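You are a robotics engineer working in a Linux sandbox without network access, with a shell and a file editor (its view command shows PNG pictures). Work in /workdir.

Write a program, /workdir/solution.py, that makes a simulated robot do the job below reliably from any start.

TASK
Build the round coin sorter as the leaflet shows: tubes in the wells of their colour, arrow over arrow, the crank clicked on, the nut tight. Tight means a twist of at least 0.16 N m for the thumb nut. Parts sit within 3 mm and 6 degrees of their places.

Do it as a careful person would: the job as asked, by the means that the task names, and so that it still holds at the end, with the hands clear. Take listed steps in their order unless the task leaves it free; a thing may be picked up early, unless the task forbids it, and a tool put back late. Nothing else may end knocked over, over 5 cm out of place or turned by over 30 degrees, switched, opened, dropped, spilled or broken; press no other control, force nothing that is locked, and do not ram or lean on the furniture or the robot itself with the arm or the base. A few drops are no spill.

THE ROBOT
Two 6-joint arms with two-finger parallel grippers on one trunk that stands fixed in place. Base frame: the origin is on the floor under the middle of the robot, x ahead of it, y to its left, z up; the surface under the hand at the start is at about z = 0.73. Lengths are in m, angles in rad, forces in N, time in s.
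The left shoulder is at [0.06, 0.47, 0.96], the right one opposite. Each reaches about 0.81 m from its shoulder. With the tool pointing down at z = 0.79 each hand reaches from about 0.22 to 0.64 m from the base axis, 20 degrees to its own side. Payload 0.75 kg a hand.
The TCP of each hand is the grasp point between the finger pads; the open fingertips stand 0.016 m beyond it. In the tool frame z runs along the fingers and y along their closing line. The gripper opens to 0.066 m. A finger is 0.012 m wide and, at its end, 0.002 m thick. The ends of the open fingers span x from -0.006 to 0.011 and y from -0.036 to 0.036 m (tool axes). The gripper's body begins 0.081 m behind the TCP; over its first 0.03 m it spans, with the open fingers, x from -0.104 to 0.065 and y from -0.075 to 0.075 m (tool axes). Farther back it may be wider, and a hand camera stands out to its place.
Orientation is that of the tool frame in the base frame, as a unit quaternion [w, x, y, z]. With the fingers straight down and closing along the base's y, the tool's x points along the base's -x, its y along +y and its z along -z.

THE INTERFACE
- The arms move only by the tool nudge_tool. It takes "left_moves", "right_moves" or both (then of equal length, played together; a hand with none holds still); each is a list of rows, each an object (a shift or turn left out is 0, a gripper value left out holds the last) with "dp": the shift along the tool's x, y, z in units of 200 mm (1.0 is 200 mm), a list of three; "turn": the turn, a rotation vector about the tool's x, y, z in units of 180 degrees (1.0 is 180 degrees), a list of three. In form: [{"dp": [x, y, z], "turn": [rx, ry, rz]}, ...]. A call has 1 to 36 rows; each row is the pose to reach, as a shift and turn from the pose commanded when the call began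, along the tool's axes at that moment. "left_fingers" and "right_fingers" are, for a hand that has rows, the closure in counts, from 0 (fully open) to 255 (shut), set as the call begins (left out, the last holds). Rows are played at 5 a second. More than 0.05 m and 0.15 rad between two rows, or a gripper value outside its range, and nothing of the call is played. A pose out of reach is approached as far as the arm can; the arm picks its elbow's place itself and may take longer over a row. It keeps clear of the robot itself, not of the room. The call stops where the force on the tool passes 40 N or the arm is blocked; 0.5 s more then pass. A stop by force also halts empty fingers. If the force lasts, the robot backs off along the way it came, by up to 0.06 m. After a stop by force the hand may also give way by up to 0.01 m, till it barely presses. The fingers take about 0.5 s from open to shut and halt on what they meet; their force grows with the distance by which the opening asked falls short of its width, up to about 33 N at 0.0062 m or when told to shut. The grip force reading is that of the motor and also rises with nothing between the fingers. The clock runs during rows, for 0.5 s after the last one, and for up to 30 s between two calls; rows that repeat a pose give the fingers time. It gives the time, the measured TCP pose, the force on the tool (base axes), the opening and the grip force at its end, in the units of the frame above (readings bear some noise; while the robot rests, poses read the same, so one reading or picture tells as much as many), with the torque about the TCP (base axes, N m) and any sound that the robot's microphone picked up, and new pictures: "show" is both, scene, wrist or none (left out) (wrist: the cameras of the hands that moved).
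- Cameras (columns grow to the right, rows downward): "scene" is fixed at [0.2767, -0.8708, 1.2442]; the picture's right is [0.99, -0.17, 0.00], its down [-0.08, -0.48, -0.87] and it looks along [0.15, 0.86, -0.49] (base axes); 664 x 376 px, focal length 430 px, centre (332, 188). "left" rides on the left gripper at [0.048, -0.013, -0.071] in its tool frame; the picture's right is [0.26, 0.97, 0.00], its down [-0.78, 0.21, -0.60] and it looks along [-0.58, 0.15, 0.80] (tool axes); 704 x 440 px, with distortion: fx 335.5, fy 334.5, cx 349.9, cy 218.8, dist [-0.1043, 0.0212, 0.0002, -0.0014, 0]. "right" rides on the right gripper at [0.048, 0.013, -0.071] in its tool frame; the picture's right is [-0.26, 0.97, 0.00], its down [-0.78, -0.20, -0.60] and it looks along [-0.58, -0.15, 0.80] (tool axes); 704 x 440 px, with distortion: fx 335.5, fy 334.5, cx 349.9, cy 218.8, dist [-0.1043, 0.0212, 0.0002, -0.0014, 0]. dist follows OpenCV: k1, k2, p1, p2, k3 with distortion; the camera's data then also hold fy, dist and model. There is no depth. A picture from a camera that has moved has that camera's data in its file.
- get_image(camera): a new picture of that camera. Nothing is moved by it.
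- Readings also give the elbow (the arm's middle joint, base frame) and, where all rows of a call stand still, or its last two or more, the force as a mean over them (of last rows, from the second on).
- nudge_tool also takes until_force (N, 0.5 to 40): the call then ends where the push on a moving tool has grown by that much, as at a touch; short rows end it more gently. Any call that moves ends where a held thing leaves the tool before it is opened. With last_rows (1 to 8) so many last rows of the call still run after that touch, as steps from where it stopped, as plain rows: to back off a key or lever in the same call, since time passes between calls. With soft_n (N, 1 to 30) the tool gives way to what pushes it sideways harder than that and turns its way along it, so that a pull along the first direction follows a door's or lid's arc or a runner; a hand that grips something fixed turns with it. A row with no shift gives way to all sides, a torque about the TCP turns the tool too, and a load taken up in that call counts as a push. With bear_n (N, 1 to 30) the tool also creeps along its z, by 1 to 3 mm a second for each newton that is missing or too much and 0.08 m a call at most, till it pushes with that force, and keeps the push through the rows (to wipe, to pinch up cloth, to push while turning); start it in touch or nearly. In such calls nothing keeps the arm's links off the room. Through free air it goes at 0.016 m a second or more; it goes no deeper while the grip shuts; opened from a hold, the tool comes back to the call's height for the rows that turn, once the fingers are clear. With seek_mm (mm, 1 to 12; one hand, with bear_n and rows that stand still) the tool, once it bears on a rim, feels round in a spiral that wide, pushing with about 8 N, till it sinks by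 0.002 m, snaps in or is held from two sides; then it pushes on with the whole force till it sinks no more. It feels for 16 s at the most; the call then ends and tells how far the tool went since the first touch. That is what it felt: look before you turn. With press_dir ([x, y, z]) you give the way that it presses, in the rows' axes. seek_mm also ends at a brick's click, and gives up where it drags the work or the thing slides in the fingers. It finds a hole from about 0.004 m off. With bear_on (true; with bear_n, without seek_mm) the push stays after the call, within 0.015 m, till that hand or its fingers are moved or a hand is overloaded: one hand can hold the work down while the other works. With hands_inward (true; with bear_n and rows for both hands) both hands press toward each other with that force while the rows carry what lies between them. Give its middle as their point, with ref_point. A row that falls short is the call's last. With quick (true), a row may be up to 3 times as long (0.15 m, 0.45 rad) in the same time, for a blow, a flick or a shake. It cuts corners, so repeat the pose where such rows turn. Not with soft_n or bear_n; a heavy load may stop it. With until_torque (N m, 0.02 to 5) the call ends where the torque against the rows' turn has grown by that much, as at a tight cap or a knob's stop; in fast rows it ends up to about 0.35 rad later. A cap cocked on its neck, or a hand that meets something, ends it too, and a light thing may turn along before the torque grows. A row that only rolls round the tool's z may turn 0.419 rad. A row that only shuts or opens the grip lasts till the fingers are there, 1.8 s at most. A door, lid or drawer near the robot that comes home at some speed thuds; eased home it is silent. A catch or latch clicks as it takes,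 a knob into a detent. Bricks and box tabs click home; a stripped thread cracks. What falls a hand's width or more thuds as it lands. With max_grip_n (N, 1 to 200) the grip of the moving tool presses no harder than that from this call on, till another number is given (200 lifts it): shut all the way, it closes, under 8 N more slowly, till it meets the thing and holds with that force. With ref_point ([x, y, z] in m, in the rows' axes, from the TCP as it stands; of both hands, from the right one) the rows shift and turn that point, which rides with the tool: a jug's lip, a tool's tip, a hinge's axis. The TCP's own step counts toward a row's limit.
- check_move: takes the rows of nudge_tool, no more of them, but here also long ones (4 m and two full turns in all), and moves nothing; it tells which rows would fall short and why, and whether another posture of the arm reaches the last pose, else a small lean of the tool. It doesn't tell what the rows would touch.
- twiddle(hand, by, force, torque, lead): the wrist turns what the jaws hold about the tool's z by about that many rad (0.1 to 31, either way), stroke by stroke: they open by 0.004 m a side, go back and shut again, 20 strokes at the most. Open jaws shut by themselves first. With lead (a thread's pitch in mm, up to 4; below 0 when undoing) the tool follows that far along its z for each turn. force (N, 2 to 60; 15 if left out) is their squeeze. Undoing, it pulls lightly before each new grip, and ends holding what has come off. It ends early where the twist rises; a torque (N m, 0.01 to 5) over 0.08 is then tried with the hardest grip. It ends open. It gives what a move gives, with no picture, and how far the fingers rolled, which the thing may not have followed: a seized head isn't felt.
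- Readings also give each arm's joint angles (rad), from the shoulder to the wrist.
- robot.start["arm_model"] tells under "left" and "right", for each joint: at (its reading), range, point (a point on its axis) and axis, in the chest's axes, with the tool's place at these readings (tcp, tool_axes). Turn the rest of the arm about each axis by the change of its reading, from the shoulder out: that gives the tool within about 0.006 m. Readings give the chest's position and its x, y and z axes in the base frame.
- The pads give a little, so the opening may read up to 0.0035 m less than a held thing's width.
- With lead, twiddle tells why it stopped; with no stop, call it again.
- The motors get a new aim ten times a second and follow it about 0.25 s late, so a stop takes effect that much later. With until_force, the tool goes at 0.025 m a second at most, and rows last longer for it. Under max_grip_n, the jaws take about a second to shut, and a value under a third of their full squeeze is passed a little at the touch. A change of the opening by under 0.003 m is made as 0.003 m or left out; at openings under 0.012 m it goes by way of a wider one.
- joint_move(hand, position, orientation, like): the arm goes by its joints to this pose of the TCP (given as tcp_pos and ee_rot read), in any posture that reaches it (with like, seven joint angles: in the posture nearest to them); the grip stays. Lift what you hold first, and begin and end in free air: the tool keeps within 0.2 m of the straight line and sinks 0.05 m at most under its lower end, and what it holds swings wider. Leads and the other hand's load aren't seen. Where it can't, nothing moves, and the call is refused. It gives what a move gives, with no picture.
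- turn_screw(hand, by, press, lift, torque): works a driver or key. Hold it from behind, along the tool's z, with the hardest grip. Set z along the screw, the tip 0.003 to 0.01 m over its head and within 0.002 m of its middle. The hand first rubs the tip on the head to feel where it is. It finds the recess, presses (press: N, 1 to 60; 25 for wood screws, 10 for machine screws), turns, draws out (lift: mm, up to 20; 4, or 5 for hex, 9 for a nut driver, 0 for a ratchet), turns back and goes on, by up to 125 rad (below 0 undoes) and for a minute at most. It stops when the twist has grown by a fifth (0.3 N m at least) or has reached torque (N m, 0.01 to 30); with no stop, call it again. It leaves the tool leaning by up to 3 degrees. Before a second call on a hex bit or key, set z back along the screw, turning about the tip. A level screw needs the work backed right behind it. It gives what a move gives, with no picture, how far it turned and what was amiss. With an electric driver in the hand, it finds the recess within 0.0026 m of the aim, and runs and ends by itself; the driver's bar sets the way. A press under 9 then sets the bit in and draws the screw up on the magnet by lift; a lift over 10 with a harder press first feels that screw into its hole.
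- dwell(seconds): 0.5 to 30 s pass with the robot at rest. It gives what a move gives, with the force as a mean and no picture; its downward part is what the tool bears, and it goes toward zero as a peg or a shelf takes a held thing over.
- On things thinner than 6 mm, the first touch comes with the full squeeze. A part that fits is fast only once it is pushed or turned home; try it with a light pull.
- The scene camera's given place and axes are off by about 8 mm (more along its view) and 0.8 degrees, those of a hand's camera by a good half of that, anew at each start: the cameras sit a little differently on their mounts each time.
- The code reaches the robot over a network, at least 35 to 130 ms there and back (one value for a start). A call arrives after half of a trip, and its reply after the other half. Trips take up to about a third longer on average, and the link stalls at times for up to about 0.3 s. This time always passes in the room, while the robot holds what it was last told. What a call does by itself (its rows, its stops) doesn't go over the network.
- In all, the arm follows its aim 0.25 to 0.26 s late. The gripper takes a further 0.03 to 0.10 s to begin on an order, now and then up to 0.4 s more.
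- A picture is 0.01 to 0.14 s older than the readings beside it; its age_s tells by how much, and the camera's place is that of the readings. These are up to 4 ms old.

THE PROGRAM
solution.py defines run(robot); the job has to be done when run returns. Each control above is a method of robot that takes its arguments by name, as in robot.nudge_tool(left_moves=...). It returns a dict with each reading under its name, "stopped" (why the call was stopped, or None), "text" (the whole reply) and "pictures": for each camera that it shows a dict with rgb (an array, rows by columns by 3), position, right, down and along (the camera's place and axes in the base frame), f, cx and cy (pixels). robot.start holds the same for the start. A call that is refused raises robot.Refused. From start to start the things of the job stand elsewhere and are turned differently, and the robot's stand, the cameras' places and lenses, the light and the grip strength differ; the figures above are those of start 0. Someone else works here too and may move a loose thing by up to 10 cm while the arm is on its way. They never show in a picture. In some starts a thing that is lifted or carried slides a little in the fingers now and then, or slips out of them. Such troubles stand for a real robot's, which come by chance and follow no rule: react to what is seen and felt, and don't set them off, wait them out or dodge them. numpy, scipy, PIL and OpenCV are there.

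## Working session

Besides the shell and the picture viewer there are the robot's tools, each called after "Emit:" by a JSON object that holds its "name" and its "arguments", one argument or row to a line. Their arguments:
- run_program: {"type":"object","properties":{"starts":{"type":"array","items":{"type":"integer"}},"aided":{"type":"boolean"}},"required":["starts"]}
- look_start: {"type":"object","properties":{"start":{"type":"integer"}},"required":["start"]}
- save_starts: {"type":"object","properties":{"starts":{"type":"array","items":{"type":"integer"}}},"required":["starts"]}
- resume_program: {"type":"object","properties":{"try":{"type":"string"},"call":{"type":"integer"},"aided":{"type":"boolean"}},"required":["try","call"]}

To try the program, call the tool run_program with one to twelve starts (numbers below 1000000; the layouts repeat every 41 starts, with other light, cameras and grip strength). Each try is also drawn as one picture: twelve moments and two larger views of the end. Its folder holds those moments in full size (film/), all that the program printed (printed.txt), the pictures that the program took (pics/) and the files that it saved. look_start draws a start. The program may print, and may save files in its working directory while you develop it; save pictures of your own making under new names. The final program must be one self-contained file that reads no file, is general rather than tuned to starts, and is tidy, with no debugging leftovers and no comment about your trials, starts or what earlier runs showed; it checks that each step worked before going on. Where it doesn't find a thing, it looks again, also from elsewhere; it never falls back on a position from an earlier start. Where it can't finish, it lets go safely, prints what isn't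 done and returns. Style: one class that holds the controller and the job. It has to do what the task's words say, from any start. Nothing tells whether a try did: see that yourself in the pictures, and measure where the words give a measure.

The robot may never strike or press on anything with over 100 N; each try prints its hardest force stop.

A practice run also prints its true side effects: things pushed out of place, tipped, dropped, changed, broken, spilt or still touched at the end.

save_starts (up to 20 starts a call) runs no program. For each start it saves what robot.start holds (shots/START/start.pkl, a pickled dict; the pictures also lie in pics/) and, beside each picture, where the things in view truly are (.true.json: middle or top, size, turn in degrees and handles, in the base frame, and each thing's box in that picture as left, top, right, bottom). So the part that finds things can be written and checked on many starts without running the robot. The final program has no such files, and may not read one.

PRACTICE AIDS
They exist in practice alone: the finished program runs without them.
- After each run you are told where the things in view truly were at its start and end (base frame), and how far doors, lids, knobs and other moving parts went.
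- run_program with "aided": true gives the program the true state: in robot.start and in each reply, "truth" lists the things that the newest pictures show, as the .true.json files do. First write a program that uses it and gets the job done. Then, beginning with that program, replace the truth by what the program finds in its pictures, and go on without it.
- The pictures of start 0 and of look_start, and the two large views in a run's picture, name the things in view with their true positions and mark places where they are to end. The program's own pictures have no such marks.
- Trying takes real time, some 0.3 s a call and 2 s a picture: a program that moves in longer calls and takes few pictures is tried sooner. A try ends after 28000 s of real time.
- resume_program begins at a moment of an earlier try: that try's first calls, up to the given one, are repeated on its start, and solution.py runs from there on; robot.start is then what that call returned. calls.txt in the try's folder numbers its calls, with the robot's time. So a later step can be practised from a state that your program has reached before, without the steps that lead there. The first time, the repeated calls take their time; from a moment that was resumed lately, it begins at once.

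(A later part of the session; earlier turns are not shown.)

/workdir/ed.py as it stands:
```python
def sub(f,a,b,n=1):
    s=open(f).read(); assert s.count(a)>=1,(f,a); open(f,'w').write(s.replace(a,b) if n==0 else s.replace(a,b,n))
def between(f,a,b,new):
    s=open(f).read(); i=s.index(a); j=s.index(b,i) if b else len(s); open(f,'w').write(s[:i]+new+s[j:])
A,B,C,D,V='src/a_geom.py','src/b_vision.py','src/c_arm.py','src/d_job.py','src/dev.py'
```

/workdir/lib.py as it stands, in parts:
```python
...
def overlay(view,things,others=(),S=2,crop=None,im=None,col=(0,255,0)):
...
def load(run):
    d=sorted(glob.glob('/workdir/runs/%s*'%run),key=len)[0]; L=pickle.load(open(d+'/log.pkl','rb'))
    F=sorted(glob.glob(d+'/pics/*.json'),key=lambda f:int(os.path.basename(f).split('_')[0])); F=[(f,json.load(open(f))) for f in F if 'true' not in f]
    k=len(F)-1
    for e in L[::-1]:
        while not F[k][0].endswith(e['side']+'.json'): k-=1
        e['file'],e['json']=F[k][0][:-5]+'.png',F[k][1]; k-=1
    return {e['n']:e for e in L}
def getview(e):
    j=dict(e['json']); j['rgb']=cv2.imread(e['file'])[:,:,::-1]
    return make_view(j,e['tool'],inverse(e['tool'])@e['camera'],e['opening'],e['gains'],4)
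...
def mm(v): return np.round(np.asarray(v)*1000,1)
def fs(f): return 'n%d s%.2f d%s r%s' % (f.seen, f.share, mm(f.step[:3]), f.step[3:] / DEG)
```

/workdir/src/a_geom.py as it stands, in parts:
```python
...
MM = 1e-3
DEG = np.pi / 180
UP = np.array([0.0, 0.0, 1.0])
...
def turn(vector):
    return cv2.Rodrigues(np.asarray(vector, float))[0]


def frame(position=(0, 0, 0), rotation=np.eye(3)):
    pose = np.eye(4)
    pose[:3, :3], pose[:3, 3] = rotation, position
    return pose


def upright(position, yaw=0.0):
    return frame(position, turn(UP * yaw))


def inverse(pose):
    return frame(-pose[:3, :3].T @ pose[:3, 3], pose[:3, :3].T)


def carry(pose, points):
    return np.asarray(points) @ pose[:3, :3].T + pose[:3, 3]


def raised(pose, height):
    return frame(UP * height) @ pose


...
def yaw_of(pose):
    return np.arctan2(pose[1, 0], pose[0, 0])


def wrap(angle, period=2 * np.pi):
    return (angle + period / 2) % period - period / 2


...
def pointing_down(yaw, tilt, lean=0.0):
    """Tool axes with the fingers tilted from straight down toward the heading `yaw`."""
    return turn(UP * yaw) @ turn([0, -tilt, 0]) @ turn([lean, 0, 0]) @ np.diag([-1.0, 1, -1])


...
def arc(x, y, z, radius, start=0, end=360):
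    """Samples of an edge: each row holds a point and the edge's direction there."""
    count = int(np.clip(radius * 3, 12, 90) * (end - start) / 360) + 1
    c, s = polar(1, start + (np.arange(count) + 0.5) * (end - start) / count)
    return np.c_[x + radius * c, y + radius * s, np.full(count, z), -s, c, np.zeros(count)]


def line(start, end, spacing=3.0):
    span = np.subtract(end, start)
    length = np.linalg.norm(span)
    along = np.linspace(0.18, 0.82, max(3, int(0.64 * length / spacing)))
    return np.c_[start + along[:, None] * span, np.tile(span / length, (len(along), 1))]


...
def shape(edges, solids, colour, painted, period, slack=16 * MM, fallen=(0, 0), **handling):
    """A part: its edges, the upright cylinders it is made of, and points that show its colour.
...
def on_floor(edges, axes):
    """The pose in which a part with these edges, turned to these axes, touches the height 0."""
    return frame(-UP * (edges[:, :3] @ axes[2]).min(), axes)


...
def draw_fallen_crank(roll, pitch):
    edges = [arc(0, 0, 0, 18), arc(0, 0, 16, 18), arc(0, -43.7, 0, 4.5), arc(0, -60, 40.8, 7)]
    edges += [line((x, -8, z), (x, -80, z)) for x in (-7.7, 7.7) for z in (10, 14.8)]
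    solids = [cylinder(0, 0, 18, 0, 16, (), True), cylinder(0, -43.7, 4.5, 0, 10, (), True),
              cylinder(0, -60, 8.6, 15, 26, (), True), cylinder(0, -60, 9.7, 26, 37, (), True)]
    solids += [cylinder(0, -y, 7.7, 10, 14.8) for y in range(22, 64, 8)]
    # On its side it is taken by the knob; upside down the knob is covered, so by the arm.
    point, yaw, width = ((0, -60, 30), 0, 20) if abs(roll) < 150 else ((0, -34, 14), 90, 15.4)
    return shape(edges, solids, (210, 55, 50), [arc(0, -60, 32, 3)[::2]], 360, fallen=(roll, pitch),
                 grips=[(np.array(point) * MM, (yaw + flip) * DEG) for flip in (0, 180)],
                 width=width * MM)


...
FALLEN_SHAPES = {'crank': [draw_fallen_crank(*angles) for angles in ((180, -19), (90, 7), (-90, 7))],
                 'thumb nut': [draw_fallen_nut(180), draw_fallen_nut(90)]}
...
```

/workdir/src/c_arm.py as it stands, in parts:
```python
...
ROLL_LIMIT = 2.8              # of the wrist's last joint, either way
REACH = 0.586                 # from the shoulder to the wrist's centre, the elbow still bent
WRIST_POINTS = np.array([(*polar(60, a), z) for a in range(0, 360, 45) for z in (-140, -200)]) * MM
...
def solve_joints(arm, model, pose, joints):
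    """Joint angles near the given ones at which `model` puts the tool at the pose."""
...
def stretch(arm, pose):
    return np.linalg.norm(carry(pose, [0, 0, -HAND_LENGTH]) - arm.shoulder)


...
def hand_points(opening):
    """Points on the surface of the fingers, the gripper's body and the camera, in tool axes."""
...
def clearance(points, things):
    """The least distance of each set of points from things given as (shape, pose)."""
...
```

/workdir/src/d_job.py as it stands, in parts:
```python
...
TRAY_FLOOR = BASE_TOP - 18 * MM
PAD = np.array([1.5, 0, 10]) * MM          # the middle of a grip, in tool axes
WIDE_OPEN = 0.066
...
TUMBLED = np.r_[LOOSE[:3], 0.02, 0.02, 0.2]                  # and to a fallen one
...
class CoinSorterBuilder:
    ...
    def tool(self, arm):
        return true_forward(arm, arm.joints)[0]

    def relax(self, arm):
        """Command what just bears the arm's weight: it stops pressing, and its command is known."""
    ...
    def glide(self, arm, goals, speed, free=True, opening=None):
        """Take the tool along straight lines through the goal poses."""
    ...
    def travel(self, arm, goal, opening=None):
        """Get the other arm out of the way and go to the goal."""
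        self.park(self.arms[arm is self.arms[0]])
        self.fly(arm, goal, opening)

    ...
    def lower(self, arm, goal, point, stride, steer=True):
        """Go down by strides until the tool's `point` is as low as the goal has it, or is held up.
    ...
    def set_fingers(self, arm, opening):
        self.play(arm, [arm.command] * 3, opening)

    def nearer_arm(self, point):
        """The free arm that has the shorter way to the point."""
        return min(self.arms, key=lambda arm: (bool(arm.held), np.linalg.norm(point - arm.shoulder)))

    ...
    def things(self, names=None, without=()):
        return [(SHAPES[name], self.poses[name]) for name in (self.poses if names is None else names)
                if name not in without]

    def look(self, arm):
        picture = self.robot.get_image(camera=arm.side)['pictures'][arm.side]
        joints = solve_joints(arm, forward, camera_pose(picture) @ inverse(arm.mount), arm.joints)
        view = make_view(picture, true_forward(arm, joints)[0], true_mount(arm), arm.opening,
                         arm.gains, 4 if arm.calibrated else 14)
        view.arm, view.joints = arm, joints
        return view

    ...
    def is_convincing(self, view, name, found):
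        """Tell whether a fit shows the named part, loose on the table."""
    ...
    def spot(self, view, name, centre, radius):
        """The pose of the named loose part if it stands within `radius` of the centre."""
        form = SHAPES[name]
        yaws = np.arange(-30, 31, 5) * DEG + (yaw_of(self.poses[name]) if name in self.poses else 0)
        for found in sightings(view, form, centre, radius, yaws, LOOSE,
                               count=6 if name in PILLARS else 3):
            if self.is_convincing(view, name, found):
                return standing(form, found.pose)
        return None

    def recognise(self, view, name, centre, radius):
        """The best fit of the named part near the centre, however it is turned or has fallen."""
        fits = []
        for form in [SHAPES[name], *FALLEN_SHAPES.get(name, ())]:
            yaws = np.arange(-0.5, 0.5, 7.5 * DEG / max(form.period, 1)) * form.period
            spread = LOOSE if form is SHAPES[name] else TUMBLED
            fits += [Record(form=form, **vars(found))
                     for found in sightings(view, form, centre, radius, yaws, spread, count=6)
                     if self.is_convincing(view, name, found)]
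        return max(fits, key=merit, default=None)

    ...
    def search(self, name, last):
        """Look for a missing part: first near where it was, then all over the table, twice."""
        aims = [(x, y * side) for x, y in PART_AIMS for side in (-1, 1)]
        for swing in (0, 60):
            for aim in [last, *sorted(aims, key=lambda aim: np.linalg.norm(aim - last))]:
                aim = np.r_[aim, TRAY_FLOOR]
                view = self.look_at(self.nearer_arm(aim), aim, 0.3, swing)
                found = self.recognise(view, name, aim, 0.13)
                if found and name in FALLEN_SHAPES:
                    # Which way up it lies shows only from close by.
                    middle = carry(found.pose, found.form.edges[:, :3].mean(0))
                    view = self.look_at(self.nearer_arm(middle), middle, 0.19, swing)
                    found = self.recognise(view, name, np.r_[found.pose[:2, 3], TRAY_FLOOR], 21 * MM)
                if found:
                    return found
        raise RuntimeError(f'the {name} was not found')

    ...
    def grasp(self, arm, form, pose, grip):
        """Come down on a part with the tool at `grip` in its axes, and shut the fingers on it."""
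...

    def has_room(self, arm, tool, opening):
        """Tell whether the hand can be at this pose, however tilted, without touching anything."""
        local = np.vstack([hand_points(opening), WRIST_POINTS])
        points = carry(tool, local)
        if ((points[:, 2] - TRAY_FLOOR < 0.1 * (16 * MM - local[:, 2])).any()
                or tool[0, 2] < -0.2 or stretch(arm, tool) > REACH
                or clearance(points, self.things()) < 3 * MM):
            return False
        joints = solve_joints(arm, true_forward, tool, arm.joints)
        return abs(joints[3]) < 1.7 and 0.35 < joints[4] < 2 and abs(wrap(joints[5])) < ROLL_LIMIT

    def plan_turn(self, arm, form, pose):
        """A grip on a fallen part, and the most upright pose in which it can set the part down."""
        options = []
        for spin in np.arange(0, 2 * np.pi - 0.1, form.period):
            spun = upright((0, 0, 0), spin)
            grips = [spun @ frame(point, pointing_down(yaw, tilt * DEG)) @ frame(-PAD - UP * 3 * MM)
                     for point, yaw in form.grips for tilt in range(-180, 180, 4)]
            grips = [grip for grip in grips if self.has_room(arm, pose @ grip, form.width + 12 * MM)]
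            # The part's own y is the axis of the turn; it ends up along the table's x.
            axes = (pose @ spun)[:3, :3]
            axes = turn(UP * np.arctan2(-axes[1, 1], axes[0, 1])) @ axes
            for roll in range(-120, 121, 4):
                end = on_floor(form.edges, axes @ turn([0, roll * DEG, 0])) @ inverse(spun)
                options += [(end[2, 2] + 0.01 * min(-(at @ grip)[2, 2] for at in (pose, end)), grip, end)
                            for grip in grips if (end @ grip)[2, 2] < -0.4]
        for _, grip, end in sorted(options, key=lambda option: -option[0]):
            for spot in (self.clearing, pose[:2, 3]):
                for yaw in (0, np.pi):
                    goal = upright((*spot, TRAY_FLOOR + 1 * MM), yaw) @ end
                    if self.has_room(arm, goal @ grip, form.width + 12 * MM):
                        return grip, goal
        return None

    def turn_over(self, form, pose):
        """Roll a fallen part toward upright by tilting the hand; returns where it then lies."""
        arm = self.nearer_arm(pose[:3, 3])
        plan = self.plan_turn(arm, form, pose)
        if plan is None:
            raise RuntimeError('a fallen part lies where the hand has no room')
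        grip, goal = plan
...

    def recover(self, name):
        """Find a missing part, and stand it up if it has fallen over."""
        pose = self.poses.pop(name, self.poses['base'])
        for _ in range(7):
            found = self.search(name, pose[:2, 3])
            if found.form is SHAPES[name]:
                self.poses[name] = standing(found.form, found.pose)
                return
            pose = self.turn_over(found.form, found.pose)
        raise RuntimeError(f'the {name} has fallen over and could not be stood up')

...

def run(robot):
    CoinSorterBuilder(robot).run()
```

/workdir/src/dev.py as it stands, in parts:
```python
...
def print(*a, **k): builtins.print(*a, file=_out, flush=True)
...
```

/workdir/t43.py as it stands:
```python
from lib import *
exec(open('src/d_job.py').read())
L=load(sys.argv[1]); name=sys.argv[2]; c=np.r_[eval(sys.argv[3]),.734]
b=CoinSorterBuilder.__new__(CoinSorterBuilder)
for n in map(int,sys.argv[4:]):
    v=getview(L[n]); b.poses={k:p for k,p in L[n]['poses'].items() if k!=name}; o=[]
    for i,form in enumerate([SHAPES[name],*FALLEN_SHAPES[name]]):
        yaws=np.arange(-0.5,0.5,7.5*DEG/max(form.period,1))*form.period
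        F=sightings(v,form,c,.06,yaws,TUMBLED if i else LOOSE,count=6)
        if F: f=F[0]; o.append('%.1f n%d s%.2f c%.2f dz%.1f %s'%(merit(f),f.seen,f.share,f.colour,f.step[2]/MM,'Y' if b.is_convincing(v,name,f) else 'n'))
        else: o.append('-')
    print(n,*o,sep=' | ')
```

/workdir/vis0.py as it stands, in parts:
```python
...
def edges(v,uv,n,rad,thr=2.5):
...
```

View /workdir/v/m.png

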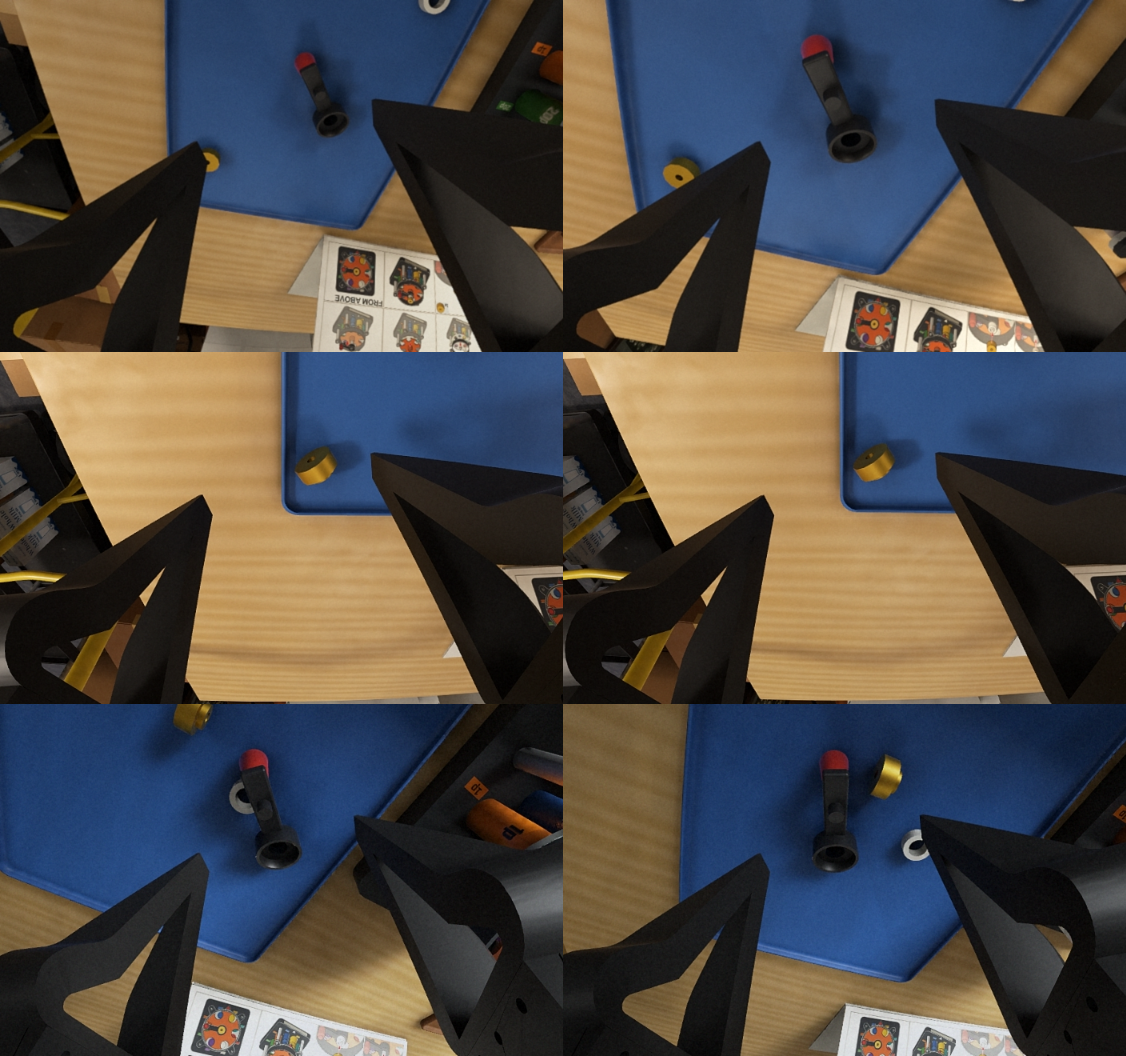

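```bash
cd /workdir && python3 - <<'E'
from ed import *
sub(A,"""shape(edges, solids, (210, 55, 50), [arc(0, -60, 32, 3)[::2]], 360, fallen=(roll, pitch),
                 grips=[(np.array(point) * MM, (yaw + flip) * DEG) for flip in (0, 180)],
                 width=width * MM)""","""shape(edges, solids, (45, 45, 48), [line((0, -10, 12), (0, -70, 12), 6)], 360,
                 grips=[(np.array(point) * MM, (yaw + flip) * DEG) for flip in (0, 180)],
                 width=width * MM, fallen=(roll, pitch))""")
between(D,"    def has_room(self","    def recover(self",'''    def has_room(self, arm, tool, opening):
        """Tell whether the hand can be at this pose, however tilted, without touching anything."""
        local = np.vstack([hand_points(opening), WRIST_POINTS])
        points = carry(tool, local)
        if ((points[:, 2] - TRAY_FLOOR < 0.15 * (6 * MM - local[:, 2])).any()
                or tool[0, 2] < -0.25 or stretch(arm, tool) > REACH
                or clearance(points, self.things()) < 3 * MM):
            return False
        joints = solve_joints(arm, true_forward, tool, arm.joints)
        return abs(joints[3]) < 1.7 and 0.35 < joints[4] < 2 and abs(wrap(joints[5])) < ROLL_LIMIT

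    def plan_turn(self, arm, form, pose):
        """A grip on a fallen part, and the most upright pose in which it can set the part down."""
        start = upright((*pose[:2, 3], TRAY_FLOOR)) @ on_floor(form.edges, pose[:3, :3])
        opening, options = form.width + 12 * MM, []
        for spin in np.arange(0, 2 * np.pi - 0.1, form.period):
            spun = upright((0, 0, 0), spin)
            grips = [spun @ frame(point, pointing_down(yaw, tilt * DEG)) @ frame(-PAD - UP * 2 * MM)
                     for point, yaw in form.grips for tilt in range(-180, 180, 4)]
            grips = [grip for grip in grips if self.has_room(arm, start @ grip, opening)]
            for roll in range(-180, 180, 4):
                end = on_floor(form.edges, turn([0, roll * DEG, 0])) @ inverse(spun)
                for grip in grips:
                    tilts = np.arccos([-(at @ grip)[2, 2] for at in (start, end)])
                    if tilts[1] < 65 * DEG:
                        options.append((abs(roll) + tilts.max(), grip, end))
        for _, grip, end in sorted(options, key=lambda option: option[0]):
            for spot in (self.clearing, pose[:2, 3]):
                # The part is rolled about the table's x, so that the hand tilts sideways.
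                for yaw in (-90, 90):
                    goal = upright((*spot, TRAY_FLOOR), yaw * DEG) @ end
                    if (self.has_room(arm, goal @ grip, opening)
                            and clearance(carry(goal, form.edges[:, :3]), self.things()) > 15 * MM):
                        return grip, goal
        raise RuntimeError('a fallen part lies where the hand has no room')

    def turn_over(self, form, pose):
        """Roll a fallen part toward upright by tilting the hand; returns where it then lies."""
        arm = self.nearer_arm(pose[:3, 3])
        grip, goal = self.plan_turn(arm, form, pose)
        self.travel(arm, pose @ grip @ frame(UP * -45 * MM), WIDE_OPEN)
        # So far tilted, the hand is some way from where it is reckoned: it takes its own look.
        floor = pose @ inverse(form.rest)
        fits = sightings(self.look(arm), form, floor[:3, 3], 24 * MM,
                         yaw_of(floor) + np.arange(-12, 13, 4) * DEG, np.r_[[5 * MM] * 3, TUMBLED[3:]])
        if fits and fits[0].share > 0.45:
            pose = fits[0].pose
        if self.grasp(arm, form, pose, grip):
            pose, grip = goal, inverse(pose) @ self.tool(arm)
            self.glide(arm, [raised(self.tool(arm), 20 * MM)], 0.03, free=False)
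            self.travel(arm, raised(goal @ grip, 25 * MM))
            self.lower(arm, raised(goal @ grip, -5 * MM), PAD, 6 * MM, steer=False)
            self.relax(arm)
        self.set_fingers(arm, form.width + form.slack)
        self.glide(arm, [self.tool(arm) @ frame(UP * -45 * MM)], 0.04)
        return pose

''')
sub(D,"middle, 0.19, swing)","middle, 0.26, swing)")
sub(D,"# Which way up it lies shows only from close by.","# Which way up it lies shows best in the middle of the picture.")
sub(D,"""                     if self.is_convincing(view, name, found)]""","""                     if self.is_convincing(view, name, found)
                     and clearance(found.pose[None, :3, 3], self.things(self.built)) > 0]""")
sub(V,"def run(robot):\n    t0","""_sight = sightings
def sightings(view, form, centre, radius, *a, **k):
    r = _sight(view, form, centre, radius, *a, **k)
    if abs(radius - .024) < 1e-9: print('[- -]   OWN LOOK', r and (fs(r[0]), mm((r[0].pose @ inverse(form.rest))[:3, 3] - centre)))
    return r
def run(robot):\n    t0""")
E
cat > t46.py <<'E'
from lib import *
ims=[]
for r,ns in (('050_start174',(808,)),('050_start171',(620,632)),('050_start183',(628,640)),('050_start180',(557,))):
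    L=load(r)
    for n in ns:
        v=getview(L[n]); F=FALLEN_SHAPES['thumb nut'][1]; d=v.camera[:3,:3]@np.linalg.inv(v.camera[:3,:3])
        ax=v.tool[:3,:3]@(np.array([.010,0,.016])-(inverse(v.tool)@v.camera)[:3,3]); c=v.camera[:3,3]+ax*(.741-v.camera[2,3])/ax[2]; c[2]=.734
        f=sightings(v,F,c,.021,np.arange(-180,180,7.5)*DEG,np.r_[.005,.005,.0015,.02,.02,.2],count=6)[0]; print(r,n,fs(f),f.colour,mm(f.pose[:3,3]))
        ims.append(overlay(v,[(F,f.pose)],S=6,crop=230))
cv2.imwrite('v/m.png',np.vstack([np.hstack(ims[:3]),np.hstack(ims[3:])]))
E
python3 t46.py; python3 t43.py 050_start183 crank "(.42,-.26)" 429 431;  python3 t43.py 047 crank "(.37,-.33)" 463 465 488 490 503 555
```

```text
050_start174 808 n135 s0.65 d[-3.4  1.4  0.7] r[-0.17 -0.03 -2.43] 0.524132247890861 [ 582.  -341.5  748.3]
050_start171 620 n123 s0.63 d[-1.5  0.3  3. ] r[-1.74 -0.07 -1.07] 0.9378311886824784 [ 437.7 -296.   750.6]
050_start171 632 n123 s0.63 d[-4.5  0.3  2.7] r[-1.48  0.02 -1.01] 0.9121190520454101 [ 437.8 -295.8  750.3]
050_start183 628 n137 s0.64 d[-4.6  1.3  0.4] r[-2.3   0.14  4.85] 0.5351245762029734 [ 506.8 -409.3  748. ]
050_start183 640 n138 s0.63 d[-1.1  0.9 -0.1] r[-2.39  0.06 -2.57] 0.4690657334987963 [ 466.2 -407.2  747.5]
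050_start180 557 n99 s0.64 d[ 2.5  1.2 -0.2] r[ 2.67 -0.01  0.58] 0.43190185527345676 [ 416.9 -309.3  747.4]
429 | 2.5 n191 s0.36 c0.26 dz2.3 n | 11.2 n179 s0.89 c0.89 dz-1.5 Y | 4.0 n186 s0.39 c0.57 dz-0.5 n | 4.8 n187 s0.39 c0.82 dz-1.7 n
431 | 1.7 n189 s0.20 c0.36 dz-1.5 n | 10.1 n165 s0.81 c0.93 dz-1.7 Y | 3.0 n155 s0.25 c0.95 dz2.1 n | 2.4 n187 s0.22 c0.61 dz-1.9 n
463 | 2.5 n174 s0.21 c0.78 dz-1.4 n | 7.8 n165 s0.75 c0.66 dz-0.8 Y | 3.1 n174 s0.26 c0.83 dz0.3 n | 2.7 n170 s0.28 c0.58 dz0.3 n
465 | 2.8 n166 s0.25 c0.76 dz1.5 n | 8.2 n134 s0.78 c0.81 dz0.5 Y | 2.4 n123 s0.28 c0.60 dz-1.8 n | 2.2 n164 s0.20 c0.78 dz-4.5 n
488 | 3.3 n197 s0.26 c0.81 dz-0.5 n | 3.2 n165 s0.27 c0.81 dz-1.1 n | 8.3 n186 s0.64 c0.91 dz0.8 Y | 5.9 n185 s0.45 c0.93 dz-0.3 n
490 | 2.0 n180 s0.17 c0.76 dz-0.6 n | 1.9 n124 s0.21 c0.69 dz0.2 n | 9.9 n185 s0.79 c0.84 dz0.9 Y | 4.8 n106 s0.50 c0.86 dz0.2 n
503 | 1.9 n172 s0.18 c0.64 dz0.6 n | 2.3 n169 s0.27 c0.45 dz-2.0 n | 8.6 n173 s0.72 c0.82 dz0.9 Y | 5.5 n105 s0.60 c0.79 dz0.4 n
555 | 2.5 n186 s0.22 c0.73 dz0.1 n | 3.0 n157 s0.27 c0.76 dz1.2 n | 8.8 n178 s0.78 c0.72 dz0.1 Y | 5.7 n177 s0.49 c0.78 dz0.3 n
```

View /workdir/v/m.png

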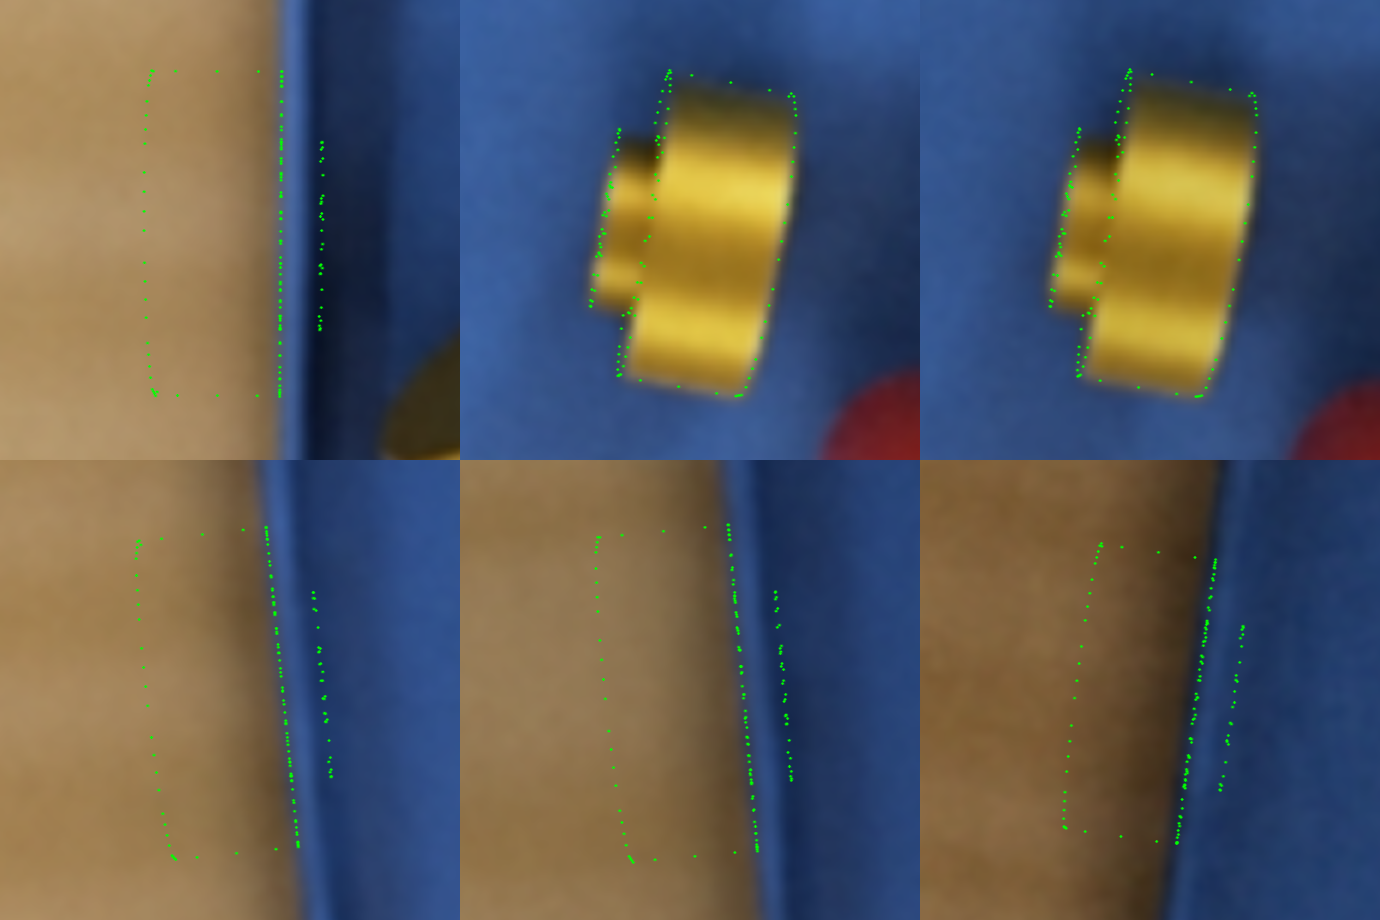

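```bash
cd /workdir && grep -n "recognise\|PLAN\|grasp\|lower\|settle" runs/050_start171/log.txt | awk -F'[][ ]' '$2>=618 && $2<=642' | cut -c1-210; grep -n "recognise\|PLAN\|grasp\|lower\|settle" runs/050_start177/log.txt | awk -F'[][ ]' '$2>=611 && $2<=682' | cut -c1-200
```

```text
425:[618 1269]   recognise thumb nut ('fallen 90', 'n139 s0.71 d[6.4 1.3 1.9] r[-1.2  0.2 13.1]', '[ 438.4 -295.7  749.5] y-92.0 l91.2', array([88.1,  0. , 91.2])) 1.2 s
426:[620 1272]   recognise thumb nut ('fallen 90', 'n123 s0.65 d[-2.  -0.2  2.6] r[-1.8 -0.1 -1.2]', '[ 438.  -295.9  750.2] y-88.7 l91.8', array([88.8, -0.1, 91.8])) 0.3 s
427:[620 1272]   PLAN TURN fallen 90 [ 438.  -295.9  750.2] y-88.7 l91.8 -> ('[ 438.6 -296.2  735. ] y-90.0 l0.2', 'tilts 44 48') 0.3 s
428:[622 1280]    settle 0 [ 0.4  0.7 -1.6] [ 0.   0.2 -0.2]
429:[624 1284]    lower (0.015,) [ 5.2 -1.4 10.1] [-0.6 -1.4 -0.1] off [  4.4  13.1  -5.7  16.6 -11.   -9.9] [-8.0, -9.8, 16.0] 0.039
430:[624 1284]   grasp fallen 90 False 39.0 27.4
431:[628 1293]   recognise thumb nut None 1.0 s
432:[630 1295]   recognise thumb nut ('fallen 90', 'n129 s0.64 d[6.  1.2 2.1] r[-1.4  0.2 12.2]', '[ 438.  -295.8  749.7] y-93.3 l91.4', array([87.2,  0. , 91.4])) 1.3 s
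433:[632 1299]   recognise thumb nut ('fallen 90', 'n123 s0.63 d[-1.8  0.1  2.8] r[-1.4  0.  -1. ]', '[ 437.7 -295.8  750.4] y-92.4 l91.4', array([89. ,  0. , 91.4])) 0.3 s
434:[632 1299]   PLAN TURN fallen 90 [ 437.7 -295.8  750.4] y-92.4 l91.4 -> ('[ 438.6 -296.2  735.1] y-90.0 l0.6', 'tilts 43 49') 0.2 s
435:[634 1307]    settle 0 [-0.9  1.2  0.1] [ 0.2  0.3 -0.1]
436:[636 1310]    lower (0.015,) [ 5.4 -0.6  9.3] [-0.3 -1.5 -0.4] off [  4.4   8.2  -1.1   6.5 -12.1  -4.3] [-7.0, -7.3, 15.1] 0.039
437:[636 1310]   grasp fallen 90 False 39.0 27.4
438:[640 1319]   recognise thumb nut None 1.0 s
439:[642 1322]   recognise thumb nut ('fallen 90', 'n145 s0.66 d[2.3 1.4 2.4] r[-1.   0.2 12.9]', '[ 434.3 -295.6  750.1] y-92.0 l91.1', array([87.9, -0. , 91.1])) 1.3 s
408:[611 1153]   recognise thumb nut ('fallen 90', 'n124 s0.69 d[-0.9 -2.1 -1.8] r[-5.8 -1.5 -0.9]', '[ 382.6 -281.9  745.8] y-75.9 l84.0', array([-75.9,   0. ,  84. ])) 0.8 s
409:[613 1156]   recognise thumb nut ('fallen 90', 'n138 s0.72 d[-1.2 -0.2  2. ] r[-0.5 -0.2  0.3]', '[ 381.5 -280.6  749.6] y-74.5 l89.4', array([-74.7,   0. ,  89.4])) 0.2 s
410:[613 1156]   PLAN TURN fallen 90 [ 381.5 -280.6  749.6] y-74.5 l89.4 -> ('[ 442.2 -240.5  735.2] y-90.0 l1.4', 'tilts 41 47') 0.3 s
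411:[615 1165]    settle 0 [-1.3 -0.6 -1.2] [-0.2  0.3  0.1]
412:[617 1168]    lower (0.015,) [-1.9 -0.6 -0.8] [-0.4 -0.3 -0. ] off [ 3.2 -1.  -8.7  8.4  1.2 -9.6] [-6.6, -2.2, 5.4] 0.0392
413:[619 1170]    settle 2 [-0.5  0.2 -1.9] [-0.2 -0.9  0.2]
414:[620 1171]   grasp fallen 90 True 26.7 27.4
415:[624 1182]    settle 2 [ 0.7  1.5 -2.4] [ 0.2 -0.7  0.2]
416:[627 1186]    lower (0.008,) [ 0.3 -0.1 -0.1] [-0.4 -0.9 -0.1] off [ -0.4  -6.3 -11.5  -1.8  -3.4   5.7] [-11.2, -9.8, 5.6] 0.0267
417:[631 1197]   recognise thumb nut ('fallen 180', 'n132 s0.85 d[-1.5 -0.2  0.8] r[ 0.1 -0.5  2.9]', '[ 442.7 -241.7  749.3] y-172.5 l179.5', array([  7.5,   0. , 179.5])) 0.9 s
418:[633 1200]   recognise thumb nut ('fallen 180', 'n130 s0.85 d[ 0.1 -0.4  1.4] r[ 0.2 -0.1 -0.7]', '[ 442.7 -242.   749.9] y-172.2 l179.7', array([  7.8,   0.2, 179.9])) 0.4 s
419:[633 1200]   PLAN TURN fallen 180 [ 442.7 -242.   749.9] y-172.2 l179.7 -> ('[ 442.2 -240.5  748.5] y-180.0 l88.2', 'tilts 40 52') 1.7 s
420:[635 1211]    settle 0 [-0.7 -0.6 -0. ] [-0.1  0.   0.1]
421:[638 1216]    lower (0.015,) [-0.9 -0.4  0.5] [ 0.1 -0.7  0. ] off [  2.6  -2.9 -11.4   8.1  -5.5  -2.5] [-7.3, -1.5, 5.3] 0.0397
422:[638 1216]    settle 0 [-0.9 -0.4  0.5] [ 0.1 -0.7  0. ]
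423:[639 1217]   grasp fallen 180 True 26.2 27.4
424:[641 1226]    settle 0 [-1.7  0.3 -1.7] [ 0.1  0.3 -0.1]
425:[645 1230]    lower (0.008,) [ 0.8  0.2 -0.3] [-0.3 -0.7 -0.2] off [ 3.1 -8.9 -5.8 -7.1 -5.5  4.2] [-10.4, -11.2, 6.2] 0.0262
426:[649 1242]   recognise thumb nut ('fallen 90', 'n144 s0.66 d[ 3.9 -1.5  2. ] r[  3.5   0.5 -11.9]', '[ 442.1 -240.   749.7] y92.9 l93.5', array([-86.9,   0. ,  93.5])) 0.9 s
427:[651 1245]   recognise thumb nut ('fallen 90', 'n138 s0.69 d[-4.9  0.5  0.9] r[0.7 0.  1.5]', '[ 443.2 -259.   748.5] y91.4 l89.3', array([91.5, -0. , 89.3])) 0.3 s
428:[651 1245]   PLAN TURN fallen 90 [ 443.2 -259.   748.5] y91.4 l89.3 -> ('[ 442.2 -240.5  735.2] y-90.0 l1.3', 'tilts 41 47') 0.4 s
429:[654 1253]    settle 1 [-0.1  1.2 -2.2] [ 0.2 -0.3 -0.2]
430:[656 1256]    lower (0.015,) [-1.  -0.2  0. ] [-0.2 -0.1  0.1] off [  1.9  -3.1 -14.7  -6.2  -3.    5.5] [-8.0, -8.1, 5.9] 0.0389
431:[656 1256]    settle 0 [-1.  -0.2  0. ] [-0.2 -0.1  0.1]
432:[657 1258]   grasp fallen 90 True 26.2 27.4
433:[660 1271]    settle 0 [-0.5 -0.3 -2.3] [-0.2  0.3 -0. ]
434:[663 1275]    lower (0.008,) [-0.7  0.1  0.4] [-0.2 -0.1 -0.2] off [ 2.5 -7.5 -8.7 -5.7 -9.5  7.9] [-11.1, -10.8, 5.4] 0.0262
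435:[667 1287]   recognise thumb nut ('fallen 180', 'n131 s0.82 d[-2.   0.5  0.5] r[ 0.3 -0.5  2.8]', '[ 442.2 -241.   749. ] y179.6 l179.4', array([ -0.4,   0.3, 179.5])) 1.0 s
436:[669 1290]   recognise thumb nut ('fallen 180', 'n131 s0.88 d[-0.  -0.3  1. ] r[ 0.2 -0.1 -1.7]', '[ 442.2 -241.4  749.5] y179.1 l179.8', array([ -0.9,   0.2, 179.9])) 0.4 s
437:[669 1290]   PLAN TURN fallen 180 [ 442.2 -241.4  749.5] y179.1 l179.8 -> ('[ 442.2 -240.5  749.1] y180.0 l91.8', 'tilts 40 48') 2.1 s
438:[671 1299]    settle 0 [-1.  -0.  -0.7] [ 0.1  0.1 -0.1]
439:[674 1303]    lower (0.015,) [ 0.   0.3 -0.2] [-0.2 -0.2 -0. ] off [  1.6  -4.1 -12.1  -1.4  -2.8   1.4] [-6.7, -7.5, 5.9] 0.0389
440:[674 1303]    settle 0 [ 0.   0.3 -0.2] [-0.2 -0.2 -0. ]
441:[675 1304]   grasp fallen 180 False 0.0 27.4
442:[679 1313]   recognise thumb nut ('fallen 180', 'n131 s0.82 d[-0.3 -0.8  0.3] r[-0.6 -0.3 -0.7]', '[ 395.9 -261.2  748.8] y-180.0 l179.3', array([ -0. ,  -0.6, 179.7])) 1.2 s
443:[681 1316]   recognise thumb nut ('fallen 180', 'n131 s0.86 d[ 0.3 -0.4  0.9] r[ 0.4 -0.2 -0.5]', '[ 396.1 -261.5  749.4] y-179.8 l179.5', array([  0.2,   0.4, 179.8])) 0.3 s
444:[681 1316]   PLAN TURN fallen 180 [ 396.1 -261.5  749.4] y-179.8 l179.5 -> ('[ 442.2 -240.5  749. ] y180.0 l91.6', 'tilts 40 48') 1.6 s
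```

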